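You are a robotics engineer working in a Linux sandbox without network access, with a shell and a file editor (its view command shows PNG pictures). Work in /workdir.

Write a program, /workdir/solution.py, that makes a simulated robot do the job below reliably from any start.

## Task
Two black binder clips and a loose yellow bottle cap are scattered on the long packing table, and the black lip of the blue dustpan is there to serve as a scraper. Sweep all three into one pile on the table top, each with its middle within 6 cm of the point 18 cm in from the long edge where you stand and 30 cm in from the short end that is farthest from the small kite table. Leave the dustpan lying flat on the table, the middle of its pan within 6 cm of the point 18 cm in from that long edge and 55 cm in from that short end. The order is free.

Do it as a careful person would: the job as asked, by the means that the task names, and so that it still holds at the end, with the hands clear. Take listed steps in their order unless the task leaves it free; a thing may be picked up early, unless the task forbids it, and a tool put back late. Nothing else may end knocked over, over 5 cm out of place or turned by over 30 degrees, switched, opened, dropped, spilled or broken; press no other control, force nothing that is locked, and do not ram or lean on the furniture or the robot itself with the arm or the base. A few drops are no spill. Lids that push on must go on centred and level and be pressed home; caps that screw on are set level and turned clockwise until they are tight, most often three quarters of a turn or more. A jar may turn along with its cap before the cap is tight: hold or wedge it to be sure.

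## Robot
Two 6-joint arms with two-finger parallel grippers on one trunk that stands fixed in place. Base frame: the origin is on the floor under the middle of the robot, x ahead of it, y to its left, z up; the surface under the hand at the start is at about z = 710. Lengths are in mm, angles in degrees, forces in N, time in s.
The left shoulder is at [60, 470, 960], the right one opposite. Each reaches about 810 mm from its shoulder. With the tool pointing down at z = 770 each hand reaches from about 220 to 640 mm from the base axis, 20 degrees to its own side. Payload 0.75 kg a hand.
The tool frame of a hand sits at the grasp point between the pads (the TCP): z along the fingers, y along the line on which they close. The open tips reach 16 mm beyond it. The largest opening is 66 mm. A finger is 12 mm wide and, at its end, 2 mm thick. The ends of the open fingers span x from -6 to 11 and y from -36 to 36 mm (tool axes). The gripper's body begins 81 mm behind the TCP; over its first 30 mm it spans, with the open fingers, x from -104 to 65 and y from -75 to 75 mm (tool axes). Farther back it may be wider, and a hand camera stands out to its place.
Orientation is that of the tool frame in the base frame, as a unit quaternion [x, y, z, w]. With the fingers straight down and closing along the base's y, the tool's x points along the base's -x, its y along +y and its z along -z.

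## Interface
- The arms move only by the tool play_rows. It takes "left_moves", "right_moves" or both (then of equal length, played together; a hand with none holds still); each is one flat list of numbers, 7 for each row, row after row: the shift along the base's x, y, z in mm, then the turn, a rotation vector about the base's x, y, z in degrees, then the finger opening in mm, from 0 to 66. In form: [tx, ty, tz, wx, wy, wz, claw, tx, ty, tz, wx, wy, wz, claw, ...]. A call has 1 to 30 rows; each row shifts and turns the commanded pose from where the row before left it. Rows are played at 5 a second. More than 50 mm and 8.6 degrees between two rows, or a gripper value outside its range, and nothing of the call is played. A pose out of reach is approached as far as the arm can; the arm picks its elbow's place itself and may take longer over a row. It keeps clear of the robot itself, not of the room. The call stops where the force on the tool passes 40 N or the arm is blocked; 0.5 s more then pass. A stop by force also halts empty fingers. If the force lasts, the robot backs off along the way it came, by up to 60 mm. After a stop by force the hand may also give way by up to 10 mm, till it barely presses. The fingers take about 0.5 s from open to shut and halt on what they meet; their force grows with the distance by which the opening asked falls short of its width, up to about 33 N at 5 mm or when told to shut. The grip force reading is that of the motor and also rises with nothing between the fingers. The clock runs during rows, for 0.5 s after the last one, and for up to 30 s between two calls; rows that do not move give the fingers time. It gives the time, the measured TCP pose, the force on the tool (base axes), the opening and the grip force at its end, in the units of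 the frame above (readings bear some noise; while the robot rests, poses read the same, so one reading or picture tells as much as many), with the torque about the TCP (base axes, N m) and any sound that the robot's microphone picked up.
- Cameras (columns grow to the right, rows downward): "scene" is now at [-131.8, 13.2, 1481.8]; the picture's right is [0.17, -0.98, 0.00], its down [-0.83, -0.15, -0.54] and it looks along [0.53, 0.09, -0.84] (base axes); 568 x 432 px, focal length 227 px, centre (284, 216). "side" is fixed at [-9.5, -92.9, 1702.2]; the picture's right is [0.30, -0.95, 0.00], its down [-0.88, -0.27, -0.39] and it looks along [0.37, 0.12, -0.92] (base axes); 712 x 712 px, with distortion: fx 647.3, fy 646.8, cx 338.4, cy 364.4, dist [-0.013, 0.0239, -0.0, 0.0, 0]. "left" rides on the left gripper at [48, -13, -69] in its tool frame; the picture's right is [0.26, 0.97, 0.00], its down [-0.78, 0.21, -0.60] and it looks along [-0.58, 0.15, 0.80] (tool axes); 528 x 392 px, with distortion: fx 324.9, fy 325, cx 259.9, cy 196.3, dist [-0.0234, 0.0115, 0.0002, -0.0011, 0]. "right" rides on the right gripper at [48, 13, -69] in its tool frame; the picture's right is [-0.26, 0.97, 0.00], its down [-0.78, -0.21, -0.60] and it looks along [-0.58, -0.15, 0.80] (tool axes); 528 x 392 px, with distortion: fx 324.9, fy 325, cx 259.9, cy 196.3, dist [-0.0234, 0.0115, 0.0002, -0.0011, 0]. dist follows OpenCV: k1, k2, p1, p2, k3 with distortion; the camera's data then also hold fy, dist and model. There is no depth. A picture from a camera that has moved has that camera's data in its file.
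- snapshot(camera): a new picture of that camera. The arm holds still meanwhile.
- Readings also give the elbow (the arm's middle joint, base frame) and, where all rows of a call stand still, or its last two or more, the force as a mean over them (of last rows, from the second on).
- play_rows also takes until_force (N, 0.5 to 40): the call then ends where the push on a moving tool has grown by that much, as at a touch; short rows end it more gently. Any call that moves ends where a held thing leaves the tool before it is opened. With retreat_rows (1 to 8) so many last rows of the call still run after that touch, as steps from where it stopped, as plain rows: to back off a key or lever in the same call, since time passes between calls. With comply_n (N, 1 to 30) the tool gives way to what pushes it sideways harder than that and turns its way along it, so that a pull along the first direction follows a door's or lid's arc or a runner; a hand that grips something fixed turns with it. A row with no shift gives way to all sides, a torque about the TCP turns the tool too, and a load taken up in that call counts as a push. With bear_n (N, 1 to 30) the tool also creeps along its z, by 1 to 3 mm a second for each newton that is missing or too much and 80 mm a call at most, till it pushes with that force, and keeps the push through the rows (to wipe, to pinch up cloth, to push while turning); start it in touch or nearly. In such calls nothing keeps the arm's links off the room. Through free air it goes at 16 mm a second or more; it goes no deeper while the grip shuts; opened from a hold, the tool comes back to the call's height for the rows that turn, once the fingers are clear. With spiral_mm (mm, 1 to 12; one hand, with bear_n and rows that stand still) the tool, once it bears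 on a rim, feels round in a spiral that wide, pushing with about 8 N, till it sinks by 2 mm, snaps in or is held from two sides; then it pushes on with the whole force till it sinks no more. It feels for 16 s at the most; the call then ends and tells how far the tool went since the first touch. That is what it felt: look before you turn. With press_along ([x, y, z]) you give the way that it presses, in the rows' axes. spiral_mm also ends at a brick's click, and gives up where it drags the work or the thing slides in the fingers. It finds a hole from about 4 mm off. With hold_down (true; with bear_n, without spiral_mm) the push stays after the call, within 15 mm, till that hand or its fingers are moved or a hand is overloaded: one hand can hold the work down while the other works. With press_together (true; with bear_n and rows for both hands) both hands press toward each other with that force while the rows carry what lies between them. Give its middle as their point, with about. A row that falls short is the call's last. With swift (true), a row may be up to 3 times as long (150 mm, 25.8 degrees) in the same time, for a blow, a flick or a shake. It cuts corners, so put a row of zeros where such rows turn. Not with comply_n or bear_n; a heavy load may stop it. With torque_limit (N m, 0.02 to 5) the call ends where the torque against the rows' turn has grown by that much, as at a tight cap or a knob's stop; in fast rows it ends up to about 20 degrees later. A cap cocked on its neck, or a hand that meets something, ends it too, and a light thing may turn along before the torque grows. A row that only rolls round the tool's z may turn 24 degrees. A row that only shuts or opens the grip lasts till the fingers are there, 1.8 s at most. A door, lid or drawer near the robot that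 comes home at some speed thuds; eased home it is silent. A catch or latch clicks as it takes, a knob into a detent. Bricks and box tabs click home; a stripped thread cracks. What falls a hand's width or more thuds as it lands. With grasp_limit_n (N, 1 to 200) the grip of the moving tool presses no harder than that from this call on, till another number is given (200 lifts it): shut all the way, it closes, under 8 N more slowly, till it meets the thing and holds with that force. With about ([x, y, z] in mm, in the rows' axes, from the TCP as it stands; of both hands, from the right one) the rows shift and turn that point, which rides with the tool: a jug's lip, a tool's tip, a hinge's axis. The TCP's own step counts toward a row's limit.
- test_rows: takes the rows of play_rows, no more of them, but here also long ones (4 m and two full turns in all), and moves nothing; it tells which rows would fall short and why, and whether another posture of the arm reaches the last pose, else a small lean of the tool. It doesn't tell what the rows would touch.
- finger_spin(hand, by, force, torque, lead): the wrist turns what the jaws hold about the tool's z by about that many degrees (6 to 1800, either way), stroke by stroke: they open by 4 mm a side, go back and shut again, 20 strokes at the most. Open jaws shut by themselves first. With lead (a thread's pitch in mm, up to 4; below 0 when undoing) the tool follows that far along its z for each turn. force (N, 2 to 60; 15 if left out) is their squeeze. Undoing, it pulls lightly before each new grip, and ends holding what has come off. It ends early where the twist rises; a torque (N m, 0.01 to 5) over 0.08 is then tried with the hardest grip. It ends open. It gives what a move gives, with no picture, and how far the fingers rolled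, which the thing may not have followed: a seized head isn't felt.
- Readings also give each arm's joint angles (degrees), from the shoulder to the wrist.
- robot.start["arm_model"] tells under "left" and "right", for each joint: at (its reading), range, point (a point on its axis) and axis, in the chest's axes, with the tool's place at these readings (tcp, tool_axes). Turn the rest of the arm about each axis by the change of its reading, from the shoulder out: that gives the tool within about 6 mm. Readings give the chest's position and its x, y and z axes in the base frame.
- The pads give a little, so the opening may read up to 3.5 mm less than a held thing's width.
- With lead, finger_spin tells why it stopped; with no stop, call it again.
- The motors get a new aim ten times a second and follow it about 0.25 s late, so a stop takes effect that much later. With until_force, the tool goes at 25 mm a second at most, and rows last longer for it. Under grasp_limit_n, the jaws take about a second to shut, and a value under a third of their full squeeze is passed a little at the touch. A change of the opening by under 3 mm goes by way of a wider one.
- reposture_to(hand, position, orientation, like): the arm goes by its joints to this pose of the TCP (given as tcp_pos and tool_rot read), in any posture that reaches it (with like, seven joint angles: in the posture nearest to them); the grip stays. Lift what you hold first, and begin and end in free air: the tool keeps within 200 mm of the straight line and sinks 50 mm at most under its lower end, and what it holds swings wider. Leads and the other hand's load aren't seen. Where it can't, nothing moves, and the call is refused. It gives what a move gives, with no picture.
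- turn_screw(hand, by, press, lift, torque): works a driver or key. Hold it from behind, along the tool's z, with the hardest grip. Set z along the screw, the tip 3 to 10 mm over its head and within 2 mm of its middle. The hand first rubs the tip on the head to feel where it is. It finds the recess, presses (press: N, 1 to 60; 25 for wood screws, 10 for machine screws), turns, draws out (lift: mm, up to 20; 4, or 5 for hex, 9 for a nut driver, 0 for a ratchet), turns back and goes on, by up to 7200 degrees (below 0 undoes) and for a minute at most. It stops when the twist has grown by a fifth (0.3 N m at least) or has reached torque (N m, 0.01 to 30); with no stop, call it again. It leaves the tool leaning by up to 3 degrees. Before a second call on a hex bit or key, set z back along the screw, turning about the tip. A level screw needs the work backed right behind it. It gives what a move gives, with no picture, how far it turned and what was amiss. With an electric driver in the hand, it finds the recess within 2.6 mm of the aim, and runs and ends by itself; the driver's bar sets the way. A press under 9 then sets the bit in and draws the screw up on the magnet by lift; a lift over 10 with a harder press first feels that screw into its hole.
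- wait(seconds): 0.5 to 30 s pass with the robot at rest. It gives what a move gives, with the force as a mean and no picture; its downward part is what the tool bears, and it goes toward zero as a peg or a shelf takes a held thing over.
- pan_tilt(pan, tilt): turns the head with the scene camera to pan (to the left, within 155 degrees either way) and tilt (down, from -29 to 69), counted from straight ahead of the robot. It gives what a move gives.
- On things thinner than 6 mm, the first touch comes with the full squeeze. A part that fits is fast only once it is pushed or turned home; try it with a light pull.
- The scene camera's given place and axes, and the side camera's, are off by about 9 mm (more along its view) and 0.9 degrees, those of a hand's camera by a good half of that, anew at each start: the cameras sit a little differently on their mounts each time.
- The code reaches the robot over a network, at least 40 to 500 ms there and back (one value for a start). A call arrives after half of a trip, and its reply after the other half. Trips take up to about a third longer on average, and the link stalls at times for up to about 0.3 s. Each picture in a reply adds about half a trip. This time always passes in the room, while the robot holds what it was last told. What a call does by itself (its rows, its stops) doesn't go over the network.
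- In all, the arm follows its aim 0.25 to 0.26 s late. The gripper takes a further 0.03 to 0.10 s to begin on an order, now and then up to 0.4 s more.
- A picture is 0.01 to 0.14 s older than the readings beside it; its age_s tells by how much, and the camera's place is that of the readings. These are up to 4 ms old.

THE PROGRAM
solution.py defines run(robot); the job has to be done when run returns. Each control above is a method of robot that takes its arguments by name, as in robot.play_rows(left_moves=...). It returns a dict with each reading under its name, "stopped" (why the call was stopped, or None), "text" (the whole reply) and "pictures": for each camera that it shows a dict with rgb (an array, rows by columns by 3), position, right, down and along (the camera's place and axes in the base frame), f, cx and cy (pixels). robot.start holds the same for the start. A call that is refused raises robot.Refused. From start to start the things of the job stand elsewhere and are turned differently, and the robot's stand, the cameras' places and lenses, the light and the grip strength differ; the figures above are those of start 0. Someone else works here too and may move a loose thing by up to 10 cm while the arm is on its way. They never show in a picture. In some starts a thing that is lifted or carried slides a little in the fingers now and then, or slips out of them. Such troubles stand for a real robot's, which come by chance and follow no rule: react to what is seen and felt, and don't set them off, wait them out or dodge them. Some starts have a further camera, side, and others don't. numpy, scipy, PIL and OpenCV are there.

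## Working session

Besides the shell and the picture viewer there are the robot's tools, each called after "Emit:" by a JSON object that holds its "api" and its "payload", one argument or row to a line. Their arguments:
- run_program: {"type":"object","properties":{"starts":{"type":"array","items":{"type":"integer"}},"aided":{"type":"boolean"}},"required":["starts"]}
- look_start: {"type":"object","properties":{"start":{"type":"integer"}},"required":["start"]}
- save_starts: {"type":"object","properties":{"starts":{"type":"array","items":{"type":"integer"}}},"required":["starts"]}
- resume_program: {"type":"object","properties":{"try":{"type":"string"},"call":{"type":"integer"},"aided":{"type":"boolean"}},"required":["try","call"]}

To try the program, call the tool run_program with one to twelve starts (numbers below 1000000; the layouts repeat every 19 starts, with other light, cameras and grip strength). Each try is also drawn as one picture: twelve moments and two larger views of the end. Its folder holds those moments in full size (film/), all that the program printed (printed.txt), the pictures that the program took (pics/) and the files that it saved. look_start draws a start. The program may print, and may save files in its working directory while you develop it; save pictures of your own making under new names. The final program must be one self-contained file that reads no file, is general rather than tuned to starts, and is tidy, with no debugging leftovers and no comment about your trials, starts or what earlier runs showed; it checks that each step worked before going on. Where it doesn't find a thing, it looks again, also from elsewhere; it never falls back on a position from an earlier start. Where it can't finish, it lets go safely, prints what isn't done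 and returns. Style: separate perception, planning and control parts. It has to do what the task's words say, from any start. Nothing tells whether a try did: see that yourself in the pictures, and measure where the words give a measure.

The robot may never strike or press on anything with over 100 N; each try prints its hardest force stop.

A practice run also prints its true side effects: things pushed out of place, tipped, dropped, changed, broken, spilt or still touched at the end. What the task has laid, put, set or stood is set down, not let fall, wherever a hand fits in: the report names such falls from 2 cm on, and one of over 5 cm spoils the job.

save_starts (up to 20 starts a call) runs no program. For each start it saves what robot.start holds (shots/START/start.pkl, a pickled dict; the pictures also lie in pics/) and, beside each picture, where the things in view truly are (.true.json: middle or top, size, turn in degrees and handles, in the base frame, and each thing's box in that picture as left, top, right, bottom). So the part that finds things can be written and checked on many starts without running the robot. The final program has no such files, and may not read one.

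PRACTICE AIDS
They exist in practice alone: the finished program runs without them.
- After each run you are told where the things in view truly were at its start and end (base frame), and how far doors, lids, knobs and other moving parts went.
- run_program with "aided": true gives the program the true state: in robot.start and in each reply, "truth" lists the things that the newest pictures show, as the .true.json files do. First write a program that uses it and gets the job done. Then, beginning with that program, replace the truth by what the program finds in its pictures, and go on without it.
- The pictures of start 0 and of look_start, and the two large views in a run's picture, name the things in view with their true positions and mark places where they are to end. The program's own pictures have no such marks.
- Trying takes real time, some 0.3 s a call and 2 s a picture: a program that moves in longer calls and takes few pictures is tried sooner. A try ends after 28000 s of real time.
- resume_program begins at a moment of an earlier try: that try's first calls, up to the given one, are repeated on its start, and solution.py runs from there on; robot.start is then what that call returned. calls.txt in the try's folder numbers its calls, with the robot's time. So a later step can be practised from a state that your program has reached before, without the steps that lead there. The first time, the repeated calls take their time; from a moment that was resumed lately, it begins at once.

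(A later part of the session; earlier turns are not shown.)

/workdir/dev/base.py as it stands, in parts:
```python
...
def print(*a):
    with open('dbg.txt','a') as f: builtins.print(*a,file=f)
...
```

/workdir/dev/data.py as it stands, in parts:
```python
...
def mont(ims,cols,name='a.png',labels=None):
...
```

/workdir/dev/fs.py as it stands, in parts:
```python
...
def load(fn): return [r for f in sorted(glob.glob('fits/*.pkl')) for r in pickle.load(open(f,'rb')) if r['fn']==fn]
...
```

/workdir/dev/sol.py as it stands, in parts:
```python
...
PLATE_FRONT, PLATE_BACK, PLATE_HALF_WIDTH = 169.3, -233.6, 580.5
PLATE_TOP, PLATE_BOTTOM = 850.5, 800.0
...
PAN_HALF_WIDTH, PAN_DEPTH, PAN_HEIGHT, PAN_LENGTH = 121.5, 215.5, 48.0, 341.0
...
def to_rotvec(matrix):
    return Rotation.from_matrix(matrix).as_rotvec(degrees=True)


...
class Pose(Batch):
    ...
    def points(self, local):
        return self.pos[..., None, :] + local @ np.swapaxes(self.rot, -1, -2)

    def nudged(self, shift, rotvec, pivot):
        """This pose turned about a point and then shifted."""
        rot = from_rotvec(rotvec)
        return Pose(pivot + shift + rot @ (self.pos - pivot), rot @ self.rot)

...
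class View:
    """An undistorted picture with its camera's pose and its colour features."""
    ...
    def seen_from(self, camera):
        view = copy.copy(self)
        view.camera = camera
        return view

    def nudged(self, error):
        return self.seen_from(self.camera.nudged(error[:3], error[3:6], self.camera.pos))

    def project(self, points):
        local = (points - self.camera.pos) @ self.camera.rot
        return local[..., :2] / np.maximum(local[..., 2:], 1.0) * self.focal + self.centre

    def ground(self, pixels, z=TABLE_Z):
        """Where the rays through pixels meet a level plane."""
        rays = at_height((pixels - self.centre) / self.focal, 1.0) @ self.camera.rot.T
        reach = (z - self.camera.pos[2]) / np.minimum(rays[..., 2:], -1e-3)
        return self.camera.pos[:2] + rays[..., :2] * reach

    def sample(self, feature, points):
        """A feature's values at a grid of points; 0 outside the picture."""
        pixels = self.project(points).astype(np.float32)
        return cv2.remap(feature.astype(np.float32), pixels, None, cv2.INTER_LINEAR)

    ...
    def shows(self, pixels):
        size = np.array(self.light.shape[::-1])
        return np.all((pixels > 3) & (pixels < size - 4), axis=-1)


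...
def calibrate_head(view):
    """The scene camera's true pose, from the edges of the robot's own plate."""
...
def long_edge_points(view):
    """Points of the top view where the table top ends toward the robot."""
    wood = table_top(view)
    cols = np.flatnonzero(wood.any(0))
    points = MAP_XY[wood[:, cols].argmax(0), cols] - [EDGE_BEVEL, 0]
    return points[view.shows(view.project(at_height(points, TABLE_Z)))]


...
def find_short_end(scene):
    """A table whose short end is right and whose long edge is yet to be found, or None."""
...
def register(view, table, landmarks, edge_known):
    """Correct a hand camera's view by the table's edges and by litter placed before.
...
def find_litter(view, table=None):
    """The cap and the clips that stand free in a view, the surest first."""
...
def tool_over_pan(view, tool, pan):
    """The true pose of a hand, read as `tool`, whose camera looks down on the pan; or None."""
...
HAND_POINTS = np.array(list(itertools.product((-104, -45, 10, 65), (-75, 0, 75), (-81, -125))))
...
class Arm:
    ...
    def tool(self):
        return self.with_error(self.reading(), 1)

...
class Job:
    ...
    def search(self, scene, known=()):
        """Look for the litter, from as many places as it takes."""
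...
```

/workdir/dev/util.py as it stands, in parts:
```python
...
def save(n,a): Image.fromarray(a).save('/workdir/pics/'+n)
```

```bash
cd /workdir && cat > dev/tbias.py <<'E'
import glob,re,numpy as np,collections
T={0:(350,-310),1:(300,-410),2:(350,-410),3:(350,-310),4:(300,-360),5:(350,-310),6:(350,-210),7:(300,-360),8:(350,-360),9:(350,-360),10:(300,-360),11:(350,-360),12:(350,-310),13:(350,-310),14:(350,-410),15:(400,-260),16:(300,-360),17:(250,-310),18:(350,-310)}
D=collections.defaultdict(list)
for f in sorted(glob.glob('runs/01[89]*/dbg.txt')+glob.glob('runs/02*/dbg.txt')):
    s=int(re.search(r'start(\d+)',f).group(1)); t=open(f).read(); tx,ty=T[s%19]
    m=re.search(r'TABLE pile \(([-\d.]+),([-\d.]+)\)',t); c=re.search(r'SEEN.*?cap\((-?\d+),(-?\d+)\)',t)
    D[tx].append((float(m[1])-tx-50,float(m[2])-ty-450,int(c[1])-tx+30,int(c[2])-ty-340))
for k in sorted(D):
    a=np.array(D[k]); print(k,len(a),'mean',np.round(np.median(a,0),1),'sd',np.round(a.std(0),1),'min',np.round(a.min(0),1),'max',np.round(a.max(0),1))
E
python dev/tbias.py; ls runs/024_start190017/pics | head -8
```

```text
250 4 mean [10.1 -2.  -4.5 -7.5] sd [0.7 0.6 0.5 0.8] min [ 8.7 -2.5 -5.  -9. ] max [10.3 -0.8 -4.  -7. ]
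300 20 mean [ 5.7 -1.2  2.  -1. ] sd [1.1 0.7 0.5 1.1] min [ 3.4 -2.7  1.  -3. ] max [6.9 0.  3.  1. ]
350 46 mean [ 1.7 -0.8  2.  -1. ] sd [1.3 1.  0.6 0.8] min [-1.  -2.1  1.  -3. ] max [4.4 3.  4.  0. ]
400 2 mean [-1.8 -1.9  1.5 -1.5] sd [0.4 0.2 0.5 0.5] min [-2.1 -2.1  1.  -2. ] max [-1.4 -1.7  2.  -1. ]
000_left.json
000_left.png
000_right.json
000_right.png
000_scene.json
000_scene.png
000_side.json
000_side.png
```

```bash
cd /workdir && cat > dev/tb2.py <<'E'
import sys,pickle,glob,re; sys.path.insert(0,'dev')
from sol import *
from PIL import Image
np.set_printoptions(suppress=True,precision=1)
T={0:(350,-310),1:(300,-410),2:(350,-410),3:(350,-310),4:(300,-360),5:(350,-310),6:(350,-210),7:(300,-360),8:(350,-360),9:(350,-360),10:(300,-360),11:(350,-360),12:(350,-310),13:(350,-310),14:(350,-410),15:(400,-260),16:(300,-360),17:(250,-310),18:(350,-310)}
ims=[]
for d in sys.argv[1:]:
    s=int(re.search(r'start(\d+)',d).group(1)); tx,ty=T[s%19]
    L=pickle.load(open(f'runs/{d}/log.pkl','rb')); sn=[l for l in L if l[0]=='snapshot']
    sc=View(sn[0][2]['pictures']['scene']); sc=sc.seen_from(calibrate_head(sc)); tb=find_short_end(sc); lit=find_litter(sc,tb)
    pic=sn[1][2]['pictures']['left']; v=View(pic); v2,t2=register(v,tb,lit,False)
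    print(d,'cam',v.camera.pos,'fit',v2.camera.pos-v.camera.pos,to_rotvec(v2.camera.rot@v.camera.rot.T),'corner',t2.corner,'true',tx-130,ty+750)
    print('  head',[(t.kind,t.xy) for t in lit]); print('  hand',[(t.kind,t.xy) for t in find_litter(v2)])
    e=long_edge_points(v2); print('  edge',e[::max(1,len(e)//10)].T)
    im=cv2.resize(np.asarray(pic['rgb'],np.uint8),None,fx=1.3,fy=1.3)
    for y in range(-400,ty+751,25):
        p=v2.project(np.array([tx-130,y,710.]))*1.3; cv2.circle(im,tuple(int(x) for x in p),2,(255,0,0),-1)
    ims.append(im)
Image.fromarray(np.hstack(ims)).save('dev/tb2.png')
E
python dev/tb2.py 024_start190017 024_start9515
```

```text
024_start190017 cam [ 404.3  451.5 1113.2] fit [ 0.3 -7.6 -1.4] [-0.4 -0.7  0.7] corner [127.  436.7] true 120 440
  head [('clip', array([345.8, 326.7])), ('clip', array([385.4,   0.5]))]
  hand [('cap', array([215.4,  23. ])), ('clip', array([386.,   0.])), ('clip', array([345.5, 327.4]))]
  edge [[ 431.  429.  131.  129.  129.  129.  127.  129.  129.  129.  129.]
 [-316. -242. -168.  -94.  -20.   54.  128.  202.  276.  350.  424.]]
024_start9515 cam [ 403.8  451.7 1113. ] fit [ 2.2 -3.1 -2.1] [-0.7 -0.5 -2.8] corner [266.6 487.2] true 270 490
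  head [('cap', array([371. ,  78.7])), ('clip', array([551.2,  92.6])), ('clip', array([305.8, 253.7]))]
  hand [('cap', array([368.3,  77.4])), ('clip', array([307.7, 255. ]))]
  edge [[ 277.  271.  269.  269.  269.  267.  267.  267.  267.  267.  267.]
 [-268. -198. -128.  -58.   12.   82.  152.  222.  292.  362.  432.]]
```

View /workdir/dev/tb2.png

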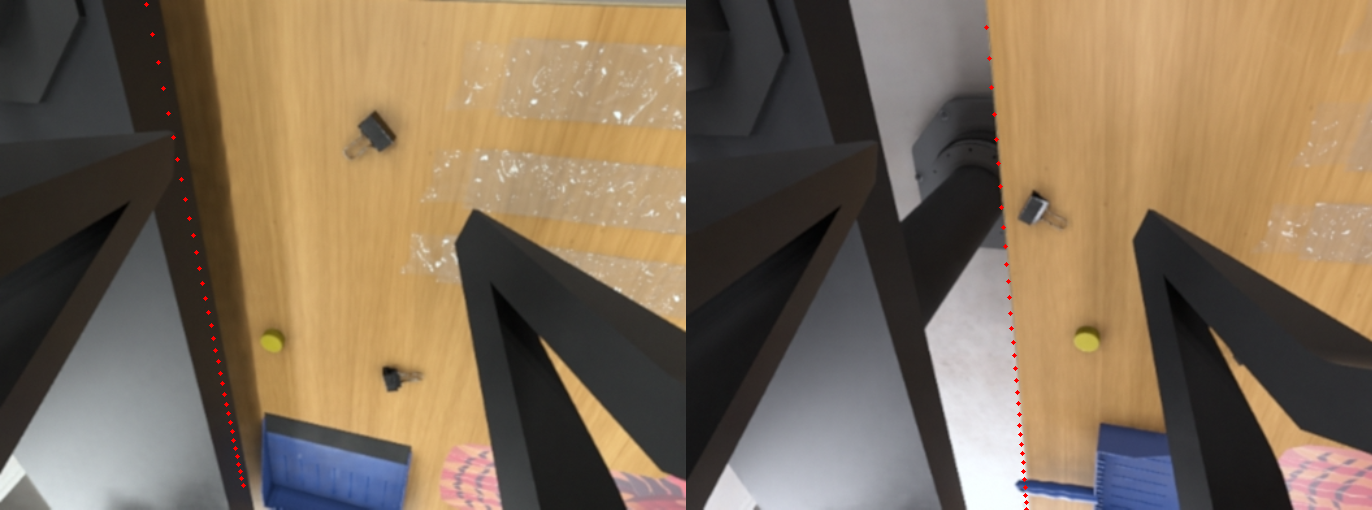

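```bash
cd /workdir && cat >> dev/tb2.py <<'E'
ims=[]
for d in sys.argv[1:]:
    s=int(re.search(r'start(\d+)',d).group(1)); tx,ty=T[s%19]
    L=pickle.load(open(f'runs/{d}/log.pkl','rb')); sn=[l for l in L if l[0]=='snapshot']
    sc=View(sn[0][2]['pictures']['scene']); sc=sc.seen_from(calibrate_head(sc)); tb=find_short_end(sc); lit=find_litter(sc,tb)
    pic=sn[1][2]['pictures']['left']; v=View(pic); v2,t2=register(v,tb,lit,False)
    xs=np.arange(10,300,1.0)
    for y in (400,100):
        P=np.stack(np.broadcast_arrays(xs[None],np.arange(y-10,y+10)[:,None],710.),-1)
        li=v2.sample(v2.light,P).mean(0); ch=v2.sample(v2.chroma,P).mean(0)
        g=np.abs(np.gradient(np.log(li+.05)))+np.abs(np.gradient(ch))
        pk=[i for i in range(2,len(g)-2) if g[i]==g[i-2:i+3].max() and g[i]>0.025]
        print(d,y,'true edge',tx-130,[(int(xs[i]),round(float(li[i-4]),2),round(float(li[min(i+4,289)]),2)) for i in pk],'plate top/bottom',[round(float(v2.ground(v2.project(np.array([PLATE_FRONT,y,z])))[0])) for z in (PLATE_TOP,PLATE_BOTTOM)])
    ims.append(cv2.resize((255*(np.asarray(pic['rgb'])[:200,60:260]/255.)**0.5).astype(np.uint8),None,fx=2,fy=2))
Image.fromarray(np.hstack(ims)).save('dev/tb3.png')
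E
python dev/tb2.py 024_start190017 024_start190016 024_start9518 024_start9515 | grep -v '^  \|^ \['
```

```text
024_start190017 cam [ 404.3  451.5 1113.2] fit [ 0.3 -7.6 -1.4] [-0.4 -0.7  0.7] corner [127.  436.7] true 120 440
024_start190016 cam [ 403.4  449.2 1114.2] fit [-2.8 -7.2 -6.8] [-1.3  0.6 -1.4] corner [172.7 388.3] true 170 390
024_start9518 cam [ 405.2  451.8 1115.4] fit [-0.1 -6.4 -2.7] [2.4 0.2 2. ] corner [218.5 437.1] true 220 440
024_start9515 cam [ 403.8  451.7 1113. ] fit [ 2.2 -3.1 -2.1] [-0.7 -0.5 -2.8] corner [266.6 487.2] true 270 490
024_start190017 400 true edge 120 [(22, 0.26, 0.2), (70, 0.28, 0.17), (133, 0.19, 0.33), (180, 0.48, 0.86)] plate top/bottom [43, 101]
024_start190017 100 true edge 120 [(71, 0.43, 0.21), (133, 0.23, 0.34), (179, 0.51, 0.78)] plate top/bottom [43, 101]
024_start190016 400 true edge 170 [(53, 0.18, 0.23), (79, 0.27, 0.15), (137, 0.16, 0.65)] plate top/bottom [43, 102]
024_start190016 100 true edge 170 [(82, 0.38, 0.2), (142, 0.21, 0.16), (166, 0.17, 0.46), (176, 0.53, 0.54), (181, 0.52, 0.73)] plate top/bottom [43, 102]
024_start9518 400 true edge 220 [(79, 0.27, 0.17), (138, 0.18, 0.85), (224, 0.79, 0.88)] plate top/bottom [43, 101]
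024_start9518 100 true edge 220 [(30, 0.27, 0.37), (36, 0.34, 0.45), (82, 0.47, 0.22), (141, 0.24, 0.18), (168, 0.25, 0.74), (224, 1.11, 0.86)] plate top/bottom [43, 101]
024_start9515 400 true edge 270 [(77, 0.27, 0.17), (136, 0.17, 0.76), (271, 0.58, 0.97)] plate top/bottom [42, 101]
024_start9515 100 true edge 270 [(79, 0.42, 0.21), (139, 0.21, 0.17), (167, 0.21, 0.6), (273, 0.93, 1.01)] plate top/bottom [42, 101]
```

View /workdir/dev/tb3.png

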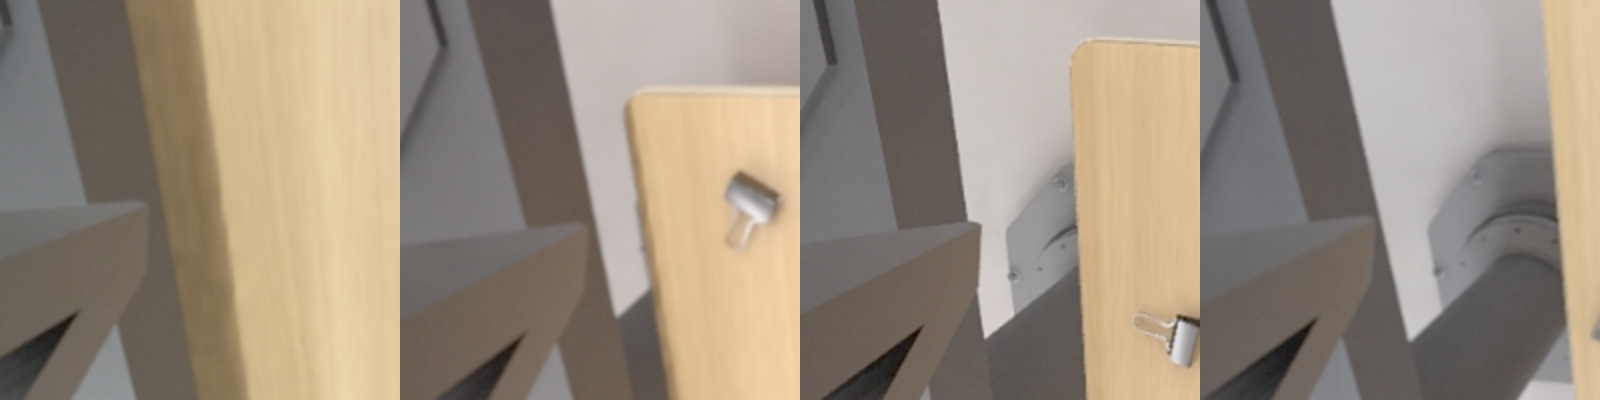

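```bash
cd /workdir && cat dev/harvest.py; cat dev/fs4.py | head -40; ls dev/*.pkl; df -h /workdir | tail -1
```

```text
# replay runs with their own solution.py and keep the inputs of the pan fits
import sys,glob,pickle,os,types,numpy as np,io,contextlib
from multiprocessing import Pool
def one(d):
    out='fits/'+os.path.basename(d)+'.pkl'
    if os.path.exists(out): return
    src=open(d+'/solution.py').read(); src=src.split('# ---- development logger')[0]+src.split('\n_dev()')[1]
    m=types.ModuleType('m'); sys.modules['m']=m; exec(src,m.__dict__)
    L=pickle.load(open(d+'/log.pkl','rb')); it=iter(L[1:]); R=[]; n=[0]
    class Fake:
        start=L[0][2]
        class Refused(Exception): pass
        def __getattr__(s,name):
            def f(**kw):
                e=next(it); n[0]+=1; assert e[0]==name and e[1].get('camera')==kw.get('camera'),(n,name,e[0]); return e[2]
            return f
    vi=m.View.__init__
    def vi2(s,p,*a): vi(s,p,*a); s.pic=p
    m.View.__init__=vi2
    P=lambda p:None if p is None else (p.pos,p.rot)
    def hk(name):
        f=getattr(m,name)
        def g(v,*a):
            r=f(v,*a); R.append(dict(fn=name,run=os.path.basename(d),n=n[0],pic=v.pic,cam=P(v.camera),args=[P(x) for x in a],ok=r is not None)); return r
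        setattr(m,name,g)
    for x in('find_pan','tool_over_pan','held_pan_error'): hk(x)
    try:
        with contextlib.redirect_stdout(io.StringIO()): m.run(Fake())
    except BaseException as e: print(d,'diverged',n,len(L),repr(e)[:80])
    K=[];bad=0
    for r in R:
        bad=bad+1 if not r['ok'] else bad
        if bad<4 or (r['ok'] and r['fn']!='find_pan'): K.append(r)
    pickle.dump(K,open(out,'wb'))
if __name__=='__main__':
    os.makedirs('fits',exist_ok=True)
    with Pool(2) as p: p.map(one,sorted(sum([glob.glob('../runs/'+a) for a in sys.argv[1:]],[])),1)
from fs import *
def two(r):
    o=one(r); return o,[(c[3],c[2]) for c in calls]
if __name__=='__main__':
    R=load('tool_over_pan')
    with Pool(2) as p: O=p.map(two,R)
    D={(o['run'],o['n']):max(C,key=lambda c:c[0]) for o,C in O}; pickle.dump(D,open(sys.argv[1],'wb'))
    old=pickle.load(open(sys.argv[-1],'rb')); ims=[];lab=[]
    print(len(O),np.percentile([d[0] for d in D.values()],[0,1,5,50]))
    for r,(o,C) in zip(R,O):
        k=o['run'],o['n']; s,x=D[k]; x0=old.get(k,D[k])[1]
        if not o['ok'] or s<0.86 or length((x-x0)[:3])>2.5:
            print(*k,o['ok'],np.array([c[0] for c in C]),x,x0)
            im=np.array(r['pic']['rgb'],np.uint8)
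            for q in o['o']: cv2.circle(im,tuple(((q+.5)).astype(int).tolist()),1,(255,0,0),-1)
            for s in o['shapes']: cv2.polylines(im,[cv2.convexHull(((s+.5)).astype(np.int32))],True,(0,255,0))
            ims.append(im); lab.append(o['run']+' %d'%o['n'])
    if ims: mont(ims[:16],4,name='top2.png',labels=lab[:16])
dev/set.pkl
dev/top_A.pkl
dev/top_B.pkl
dev/top_new.pkl
dev/top_old.pkl
dev/wires.pkl
dev/worlds.pkl
/dev/vda        252G  9.6G   72G  12% /
```

```bash
cd /workdir/dev && cat fs.py && cat > plate.py <<'E'
from fs import *
def prof(r):
    v=View(r['pic']).seen_from(Pose(*r['cam'])); tool=Pose(*r['args'][0]); k=r['run'],r['n']
    t=tool_over_pan(v,tool,Pose(*r['args'][1])) if k not in D else tool.nudged(D[k][1][:3],D[k][1][3:],tool.pos)
    if t is None: return None
    cam=v.camera.nudged(t.pos-tool.pos,to_rotvec(t.rot@tool.rot.T),tool.pos); v=v.seen_from(cam)
    im=(255*(np.asarray(r['pic']['rgb'])/255.)**0.55).astype(np.uint8); n=0
    for (x,z),c in (((169.3,850.5),(255,0,0)),((169.3,800),(255,120,0)),((177.8,833),(0,255,0)),((177.8,772),(0,255,255))):
        for y in range(-580,581,12):
            P=np.array([x,y,z*1.]); p=v.project(P)
            if (P-cam.pos)@cam.rot[:,2]>10 and v.shows(p): cv2.circle(im,tuple(int(a) for a in p),1,c,-1); n+=1
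    return n,k,cam.pos,im
D=pickle.load(open('top_B.pkl','rb'))
if __name__=='__main__':
    R=[r for r in load('tool_over_pan') if (r['run'],r['n']) in D]
    O=[o for o in map(prof,R) if o and o[0]>40]; O.sort(key=lambda o:o[2][0]); print(len(O))
    S=O[::max(1,len(O)//6)][:6]
    for o in S: print(o[:3])
    mont([o[3] for o in S],3,name='plate.png',labels=[str(o[1]) for o in S])
E
python plate.py; ls -t *.png ../*.png 2>/dev/null | head -2
```

```text
import sol,sys
from sol import *
from data import *
from multiprocessing import Pool
np.set_printoptions(suppress=True,precision=2,linewidth=200)
def load(fn): return [r for f in sorted(glob.glob('fits/*.pkl')) for r in pickle.load(open(f,'rb')) if r['fn']==fn]
def outl(view,blue):
    background = sol.pan_background(view, blue)
    return zero_crossings(background, ndimage.binary_dilation(blue, iterations=2)&~view.fingers)
mo=sol.match_outline; calls=[]
def mo2(view,blue,pan_at,*a):
    x,s=mo(view,blue,pan_at,*a); calls.append((blue,pan_at(x),x,s)); return x,s
sol.match_outline=mo2
def one(r):
    v=View(r['pic']).seen_from(Pose(*r['cam'])); calls.clear()
    if r['fn']=='tool_over_pan':
        L=pickle.load(open('../runs/'+r['run']+'/log.pkl','rb')); h=L[r['n']][1]['camera']
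        m=np.all([View(l['pictures'][h]).black for n,kw,l,_ in L[:r['n']+1] if n=='start' or kw.get('camera')==h],axis=0)
        v.fingers=ndimage.binary_dilation(ndimage.binary_opening(m,np.ones((5,5))),iterations=5)
    res=getattr(sol,r['fn'])(v,*[Pose(*a) for a in r['args']])
    C=calls[:12]; o=outl(v,C[0][0])
    def st(c):
        d=np.abs(outline_distance(o,pan_shapes(v,c[1]))) if len(o) else np.array([99.]); return [c[3]]+[np.mean(d<t) for t in (2,3,4,6)]+[pan_mismatch(v,c[1])]
    S=np.array([st(c) for c in C]); b=np.argmax(S[:,0]-3*S[:,-1]); w=[i for i in range(len(C)) if abs(wrap(C[i][1].yaw-C[b][1].yaw))>10]
    return dict(run=r['run'],n=r['n'],ok=res is not None,s=S[b],wrong=np.r_[S[w,:-1].max(0),S[w,-1].min()] if w else None,x=C[b][2],o=o,shapes=pan_shapes(v,C[b][1]))
if __name__=='__main__':
    fn=sys.argv[1]; R=load(fn)
    with Pool(2) as p: O=p.map(one,R)
    S=np.array([o['s'] for o in O]); print(fn,len(O),'failed',sum(not o['ok'] for o in O)); print(np.percentile(S,[0,2,10,50,100],axis=0))
    if fn=='find_pan': print('wrong',np.percentile([o['wrong'] for o in O],[0,50,100],axis=0))
    ims=[];lab=[]
    for i in np.argsort(S[:,0])[:9]:
        o=O[i]; print(o['run'],o['n'],o['ok'],o['s'],o['x'],len(o['o']))
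        k=1 if fn=='tool_over_pan' else 3; im=cv2.resize(np.array(R[i]['pic']['rgb'],np.uint8),None,fx=k,fy=k)
        for q in o['o']: cv2.circle(im,tuple(((q+.5)*k).astype(int).tolist()),1,(255,0,0),-1)
        for s in o['shapes']: cv2.polylines(im,[cv2.convexHull(((s+.5)*k).astype(np.int32))],True,(0,255,0))
        if k>1: c=(np.vstack(o['shapes']).mean(0)*k).astype(int); im=im[max(c[1]-220,0):c[1]+220,max(c[0]-250,0):c[0]+250]
        ims.append(im); lab.append(o['run']+' %d'%o['n'])
    mont(ims,3,name=fn+'.png',labels=lab)
62
(60, ('017_start1902', 33), array([ 267.73, -442.51,  893.96]))
(53, ('017_start17', 15), array([ 297.73, -356.84,  894.14]))
(99, ('015_start17', 53), array([335.6 ,  50.25, 862.82]))
(71, ('015_start99', 38), array([343.32,  45.96, 867.  ]))
(55, ('016_start1900', 30), array([357.46,  49.48, 870.54]))
(75, ('017_start1902', 9), array([ 373.19, -442.71,  883.7 ]))
tb3.png
tb2.png
```

```bash
cd /workdir/dev && grep -n "def mont" -A10 data.py
```

```text
14:def mont(ims,cols,name='a.png',labels=None):
15-    h=max(i.shape[0] for i in ims); w=max(i.shape[1] for i in ims); o=[]
16-    for k,i in enumerate(ims):
17-        c=np.zeros((h+2,w+2,3),np.uint8); c[:i.shape[0],:i.shape[1]]=i if i.ndim==3 else i[...,None]
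18-        if labels is not None: cv2.putText(c,str(labels[k]),(3,14),0,.5,(0,255,0),1)
19-        o.append(c)
20-    while len(o)%cols: o.append(o[0]*0)
21-    cv2.imwrite('/workdir/pics/'+name,np.vstack([np.hstack(o[i:i+cols]) for i in range(0,len(o),cols)])[...,::-1])
```

View /workdir/pics/plate.png

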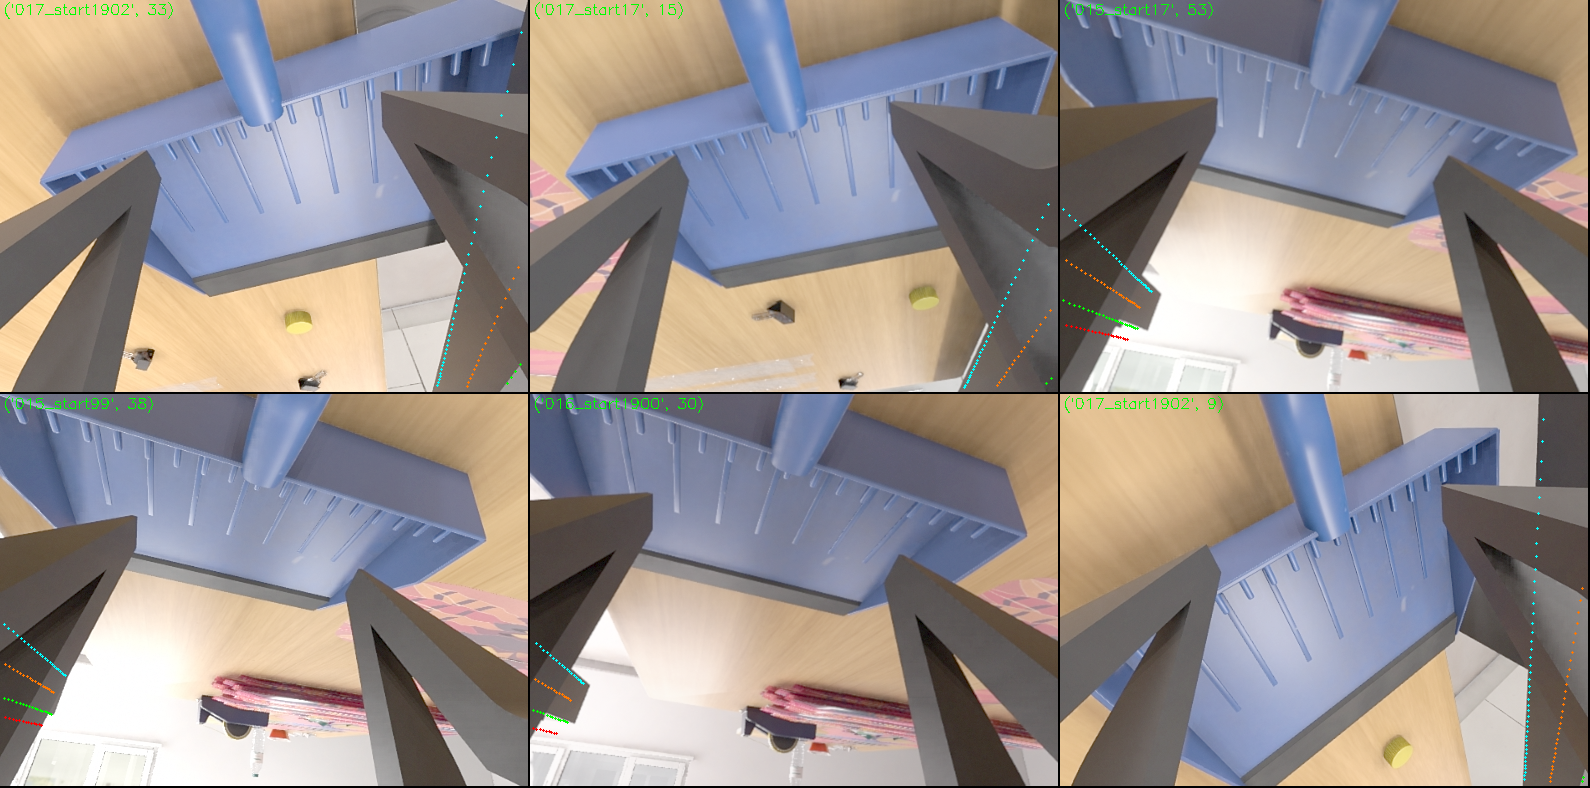

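```bash
cd /workdir/dev && cat > clear.py <<'E'
from sol import *
import glob,pickle,re,sys
from multiprocessing import Pool
DENSE=np.array([(-x,s*PAN_HALF_WIDTH,min(PAN_HEIGHT,0.28*x)) for x in np.linspace(0,PAN_DEPTH,30) for s in(-1,1)]+[(-x,s*PAN_HALF_WIDTH,0) for x in np.linspace(0,PAN_DEPTH,30) for s in(-1,1)]+[(-x,0,39.2+0.1*(x-215)+s*12) for x in range(215,331,10) for s in(-1,1)])
def gap(P):
    x,y,z=P.T; a,o=x-180,np.maximum(770-z,z-830)
    return np.where((a>0)&(o>0),np.hypot(a,o),np.maximum(a,o)).min()
def one(d):
    L=pickle.load(open(d+'/log.pkl','rb')); G=[];H=[]
    for n,(name,kw,l,h) in enumerate(L):
        if h: G.append((round(gap(Pose(h[2],h[3]).points(DENSE))),n,round(h[2][2]-710)))
        if name=='play_rows':
            hd=list(kw)[0].split('_')[0]; t=Pose(np.array(l[hd+'_tcp_pos']),Rotation.from_quat(l[hd+'_tool_rot']).as_matrix()); H.append((round(gap(t.points(HAND_POINTS))),n))
    s=int(re.search(r'start(\d+)',d)[1]); return s%19,d[8:],sorted(g for g in G if g[2]>-35)[:3],min(H)
if __name__=='__main__':
    with Pool(2) as p: O=p.map(one,sum([glob.glob('../runs/'+a) for a in sys.argv[1:]],[]))
    for o in sorted(O):
        if o[2][0][0]<25 or o[3][0]<25: print(*o)
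E
python clear.py '020*' '022*' '023*' '024*'; sed -n 1,60p sim2.py; ls ../shots | wc -l
```

```text
0 020_start5700 [(0, 54, 53), (15, 42, 56), (20, 43, 10)] (44, 10)
0 022_start7600 [(13, 62, 54), (21, 63, 12), (35, 61, 95)] (45, 10)
0 022_start9500 [(4, 54, 50), (11, 42, 50), (16, 43, 10)] (45, 10)
1 023_start9501 [(-14, 84, 48), (0, 35, 54), (3, 85, 11)] (13, 68)
1 024_start190001 [(-21, 81, 50), (-2, 82, 9), (5, 35, 52)] (13, 68)
3 020_start5703 [(-1, 63, 53), (22, 62, 87), (28, 64, 12)] (16, 40)
3 022_start7603 [(-2, 63, 53), (27, 62, 90), (31, 55, -1)] (15, 40)
3 023_start9503 [(1, 63, 52), (26, 62, 74), (28, 64, 14)] (64, 85)
4 020_start5704 [(-1, 71, 51), (4, 17, 110), (6, 70, 79)] (39, 169)
4 023_start9504 [(-1, 62, 56), (23, 17, 81), (23, 61, 100)] (64, 95)
4 024_start190004 [(-14, 49, 53), (3, 50, 15), (14, 17, 89)] (64, 71)
5 023_start9505 [(2, 42, 50), (2, 54, 53), (13, 43, 10)] (59, 78)
6 020_start5706 [(-7, 53, 53), (-2, 65, 55), (13, 54, 12)] (41, 11)
6 022_start7606 [(-5, 41, 54), (1, 63, 52), (11, 55, 1)] (41, 11)
6 023_start9506 [(-7, 54, 54), (-1, 66, 52), (13, 55, 11)] (42, 10)
6 024_start190006 [(-5, 53, 53), (-3, 65, 53), (13, 54, 11)] (16, 29)
7 020_start5707 [(4, 50, 55), (25, 49, 101), (29, 51, 16)] (53, 11)
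7 022_start7607 [(3, 50, 53), (26, 49, 105), (28, 51, 15)] (53, 11)
7 023_start9507 [(-7, 50, 49), (11, 51, 15), (25, 49, 114)] (23, 72)
8 020_start5708 [(13, 194, 0), (13, 226, 51), (17, 61, 48)] (56, 52)
8 022_start9508 [(11, 60, 75), (15, 61, 48), (27, 62, 5)] (56, 86)
8 024_start190008 [(15, 63, 48), (24, 64, 8), (25, 62, 68)] (63, 121)
9 020_start5709 [(-8, 50, 49), (-3, 61, 52), (6, 49, 84)] (52, 74)
9 023_start9509 [(-9, 49, 49), (-5, 60, 53), (13, 48, 71)] (53, 73)
9 024_start190009 [(-8, 50, 47), (-7, 61, 58), (0, 49, 68)] (54, 74)
10 020_start5710 [(1, 50, 53), (18, 66, 65), (22, 64, 1)] (58, 72)
10 022_start7610 [(4, 56, 50), (10, 55, 84), (18, 113, 63)] (40, 99)
10 023_start9510 [(0, 51, 54), (18, 67, 65), (24, 65, 1)] (59, 73)
12 020_start5712 [(6, 49, 52), (13, 48, 95), (32, 65, -1)] (52, 13)
12 022_start7612 [(0, 49, 54), (14, 48, 92), (28, 50, 13)] (54, 11)
12 023_start9512 [(1, 49, 53), (15, 48, 88), (29, 65, -1)] (56, 11)
13 023_start9513 [(-10, 44, 51), (3, 45, 9), (4, 56, 54)] (51, 79)
14 020_start5714 [(13, 63, 90), (13, 64, 54), (29, 23, 0)] (57, 48)
14 024_start190014 [(10, 61, 97), (14, 62, 54), (27, 23, -1)] (57, 48)
14 024_start9514 [(1, 61, 101), (11, 62, 55), (34, 32, 10)] (53, 88)
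15 024_start9515 [(24, 40, 81), (27, 41, 50), (47, 39, 63)] (41, 30)
16 022_start9516 [(-9, 65, 51), (-5, 41, 54), (-3, 40, 106)] (49, 13)
16 024_start190016 [(-11, 45, 53), (-4, 88, 52), (2, 87, 100)] (41, 35)
17 022_start9517 [(-15, 78, 58), (-2, 79, 15), (25, 83, 98)] (54, 12)
17 024_start190017 [(-17, 87, 58), (-1, 88, 13), (22, 92, 93)] (44, 21)
18 020_start5718 [(-3, 64, 49), (3, 42, 56), (9, 65, 10)] (69, 75)
18 022_start7618 [(-3, 64, 50), (4, 42, 57), (10, 65, 9)] (69, 79)
18 024_start9518 [(-6, 65, 50), (4, 42, 56), (9, 66, 9)] (62, 103)
from sim import *
from multiprocessing import Pool
def one(a):
    k,seed=a; tb,c,L,lip,yaw=W[k]; r=np.random.default_rng(seed*100+k); T=Table(*tb); pan=pan_pose(lip,yaw)
    while True:
        S=[Sighting(l[0],l[1].astype(float).copy(),1) for l in sorted(L,key=lambda l:(l[0],-l[1][1]))]; i=r.integers(3); S[i].xy=S[i].xy+r.uniform(50,100)*heading(r.uniform(0,360)); w=World(T,c,S)
        if T.inset(S[i].xy)>30 and not w.clutter_at(S[i].xy) and Rest(lip,np.array(yaw),0,np.array(0.)).litter_gap(S)>0: break
    xy=S[i].xy.copy(); out,ok=sim(w,pan); n=sum('/p' in o for o in out)
    print(k,seed,ok,S[i].kind,xy,'edge',tb[0],n,'' if ok and n<7 else ' '.join(out[:12]),flush=True)
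if __name__=='__main__':
    with Pool(2) as p: p.map(one,[(k,s) for s in range(3) for k in range(19)],1)
20
```

```bash
cd /workdir/dev && cat sim.py moved.py; cat data.py | head -14; ls *.py; grep -n "PLATE_" ../src/*.py
```

```text
from sol import *
from data import *
import time,sys,pickle,os
np.set_printoptions(suppress=True,precision=0,linewidth=200)
if not os.path.exists('worlds.pkl'):
    W=[]
    for k,D in survey().items():
        v=View(D['scene_ahead']); v=v.seen_from(calibrate_head(v)); T={(t['name'],tuple(t.get('centre',[]))):t for n in D if isinstance(D[n],dict) and n!='start' for t in D[n]['truth']}.values()
        tb=(np.array([D['xe'],D['ye']],float),0.); L=[('cap' if t['name']=='lid' else 'clip',np.array(t['centre'][:2]),1) for t in T if t['name'] in('lid','binder clip')]
        pan=find_pan(v); W.append((tb,find_clutter(v,Table(*tb),find_litter(v,Table(*tb)),pan),L,pan.pos[:2],pan.yaw))
    pickle.dump(W,open('worlds.pkl','wb'))
W=pickle.load(open('worlds.pkl','rb')); eye=np.array([-142,0,1471.])
DR=[]
def sim(w,pan):
    out=[]; hand='right'; hold=False; n=0; done=[]
    for it in range(25):
        if not hold:
            if not w.strays() and w.pan_in_place(pan): return out,True
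            r=plan_pick_up(w,hand,pan)
            if r is None: hand=OTHER[hand]; r=plan_pick_up(w,hand,pan)
            if r is None: return out+['NOPICK %s %d'%(pan.point([-171,0,0])[:2],pan.yaw)],False
            out.append('%s(l%d s%d)'%(hand[0].upper(),r.lean,r.slide)); tool=r.stages(40)[-1][0]; hold=True; n+=1; continue
        pl=[t.xy for t in w.litter]; way=plan_stand_aside(w,hand,tool,40,eye,pl)
        if way: tool=way[-1]; out.append('v%d'%hiding(hand,tool,pan_held_by(tool,40),eye,pl))
        s=StrokePlanner(hand,40,30 if n==1 else 60,done).next_stroke(w); r=None
        if s is None:
            r=None if w.strays() else plan_lay_down(w,hand,40)
            if r is None: r=plan_lay_down(w,hand,40,OTHER[hand])
            if r is None: s=StrokePlanner(hand,40,np.inf,done).next_stroke(w); out.append('forced')
            if r is None and s is None: return out+['STUCK'],False
        way=plan_carry(hand,tool,s.stages(40)[0][0] if s else r.stages(40)[-1][0],40)
        if way is None: out.append('NOWAY')
        elif len(way)>1: out.append('hub')
        if s:
            tool=s.stages(40)[-1][0]; E=[s.meeting(t)[0] for t in w.litter]; DR.append((hand,s))
            mv=''.join(str(i) for i,(t,e) in enumerate(zip(w.litter,E)) if length(t.xy-e)>1)
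            for t,e in zip(w.litter,E): t.xy=e
            out.append('%s%s:%d%s/p%d/sc%d/T%d'%(('B' if s.bank else '')+('drag' if s.drawn else 'push'),mv,wrap(s.course),'k%d'%round(s.front-s.course) if abs(s.front-s.course)>1 else '',s.pitch,s.score,-clutter_score(w,s[None])[0]))
        else:
            pan=pan_pose(r.lip,r.yaw); out.append('lay%s y%d l%d s%d'%(pan.point(PAN_MIDDLE)[:2]-w.pan_goal,r.yaw,r.lean,r.slide)); hold=False; hand=OTHER[hand]
    return out,False
if __name__=='__main__':
  ims=[]
  for k,(tb,c,L,lip,yaw) in enumerate(W):
    t=time.time(); out,ok=sim(World(Table(*tb),c,[Sighting(*l) for l in sorted(L,key=lambda l:(l[0],-l[1][1]))]),pan_pose(lip,yaw)); print(k,ok,'%.1fs'%(time.time()-t),' '.join(out))
    im=np.full(c.shape+(3,),255,np.uint8); im[Table(*tb).inset(MAP_XY)>0]=(230,200,150); im[c>0]=(170,170,220); im[MAP_XY[...,0]<169]//=2
    px=lambda p:np.round((np.array(p)-MAP_ORIGIN)/2).astype(np.int32)[...,::-1]
    for l in L: cv2.circle(im,px(l[1]).tolist(),7,(0,0,0),-1)
    cv2.circle(im,px(Table(*tb).place(180,300)).tolist(),30,(0,150,0))
    for h,s in DR:
        e=s.landing_points(np.array([-121.5,121.5])); d=s.lip_at(s.travel)-s.start; col=(255,0,0) if h=='right' else (0,0,255)
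        cv2.polylines(im,[px([e[0],e[1],e[1]+d,e[0]+d]).copy()],True,col); cv2.polylines(im,[px(e).copy()],False,col,2)
    DR.clear(); ims.append(im[::-1,::-1][90:,50:490])
  mont(ims,4,labels=range(19))
from sol import *
import pickle
W=pickle.load(open('worlds.pkl','rb'))
for k,(tb,c,L,lip,yaw) in enumerate(W):
    w=World(Table(*tb),c,[Sighting(*l) for l in L]); out=[]
    for d in (60,100):
        s=''
        for a in range(0,360,20):
            pan=pan_pose(lip+d*heading(a),yaw)
            r=[h for h in ('right','left') if plan_pick_up(w,h,pan)]
            ch=r[0][0] if r else 'X'
            if not r:
                p=plan_pull_out(w,'right',pan) or plan_pull_out(w,'left',pan)
                if p: ch='f' if abs(wrap(p[0].yaw-yaw))>90 else str(round(abs(np.degrees(np.arcsin(p[0].rot[2,1])))/10))
                if ch=='X' and w.table.inset(pan_pose(lip+d*heading(a),yaw).point([-130,0,0])[:2])<40: ch='-'
            s+= '.' if ch=='r' else ch
        out.append(s)
    print(k,'edge',tb[0][0],'centre',np.round(pan_pose(lip,yaw).point([-171,0,0])[:2]),round(yaw),*out)
import pickle,glob,numpy as np,cv2
XE=[220,170,220,220,170,220,220,170,220,220,170,220,220,220,220,270,170,120,220]
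YE=[440,340,340,440,390,440,540,390,390,390,390,390,440,440,340,490,390,440,440]
def survey():
    out={}
    for d in sorted(glob.glob('/workdir/runs/009_*')+glob.glob('/workdir/runs/010_*'),key=lambda d:int(d.split('start')[1])):
        s=int(d.split('start')[1]); L=pickle.load(open(d+'/log.pkl','rb')); D={}; last=None
        for tag,l in L:
            if tag.startswith('snap_'):
                c=tag.split('_')[1]; D[tag[5:]]=dict(l['pictures'][c],truth=l.get('truth'),reading=last)
            else: last=l
        D['start']=L[0][1]; D['xe']=XE[s%19]; D['ye']=YE[s%19]; out[s]=D
    return out
def mont(ims,cols,name='a.png',labels=None):
base.py
cal.py
clear.py
d1.py
data.py
ed.py
ends.py
fing.py
fs.py
fs2.py
fs3.py
fs4.py
harvest.py
ident.py
ident2.py
ident3.py
judge.py
lay.py
mkset.py
mont.py
moved.py
ov.py
panfit.py
plate.py
seq.py
short.py
shove.py
sim.py
sim2.py
sol.py
solution_v5_plain.py
strokes.py
t.py
t1.py
t2.py
t3.py
t4.py
t5.py
tb2.py
tbias.py
tf.py
tilt.py
tl.py
tp.py
util.py
v0.py
v1.py
wires.py
wrap.py
../src/00_head.py:40:PLATE_FRONT, PLATE_BACK, PLATE_HALF_WIDTH = 169.3, -233.6, 580.5
../src/00_head.py:41:PLATE_TOP, PLATE_BOTTOM = 850.5, 800.0
../src/10_perception.py:133:    rim = [(PLATE_FRONT, y, 0) for y in np.linspace(-330, 330, 40)]
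../src/10_perception.py:135:        rim += [(PLATE_BACK, side * y, 180) for y in np.linspace(90, 520, 20)]
../src/10_perception.py:136:        rim += [(x, side * PLATE_HALF_WIDTH, side * 90) for x in np.linspace(-220, 160, 30)]
../src/10_perception.py:141:        probes = at_height(places[:, None] + outward[:, None] * steps[:, None], PLATE_TOP)
../src/10_perception.py:148:            offsets = view.nudged(x).ground(pixels, PLATE_TOP) - places
../src/10_perception.py:324:    plate_edge = scene.ground(scene.project(np.array([PLATE_FRONT, 0.0, PLATE_TOP])))
../src/20_planning.py:15:PLATE_GAP = 20.0
../src/20_planning.py:166:    ahead, off_level = x - PLATE_FRONT, np.maximum(PLATE_BOTTOM - z, z - PLATE_TOP)
../src/20_planning.py:169:    posts = np.where((np.abs(y) > 330) | (z < PLATE_BOTTOM), x - 110.0, np.inf)
../src/20_planning.py:184:              trunk_gap(tool.points(HAND_POINTS)) - PLATE_GAP / 2,
../src/20_planning.py:187:        limits.append(trunk_gap(pan.points(PAN_POINTS)) - PLATE_GAP)
../src/20_planning.py:308:        above = self.start + np.multiply.outer(lack(nearest, PLATE_FRONT + 50), [1, 0])
../src/20_planning.py:351:    awkward = lack(xy[..., 0], PLATE_FRONT + 100) + lack(world.table.inset(xy), 90)
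../src/20_planning.py:386:               & (farthest[:, 0] >= min(PLATE_FRONT + 80, thing.xy[0] - 5)))
../src/40_job.py:229:            outward = lack(pan.points(PAN_POINTS)[:, 0].min(), PLATE_FRONT + PLATE_GAP)
```

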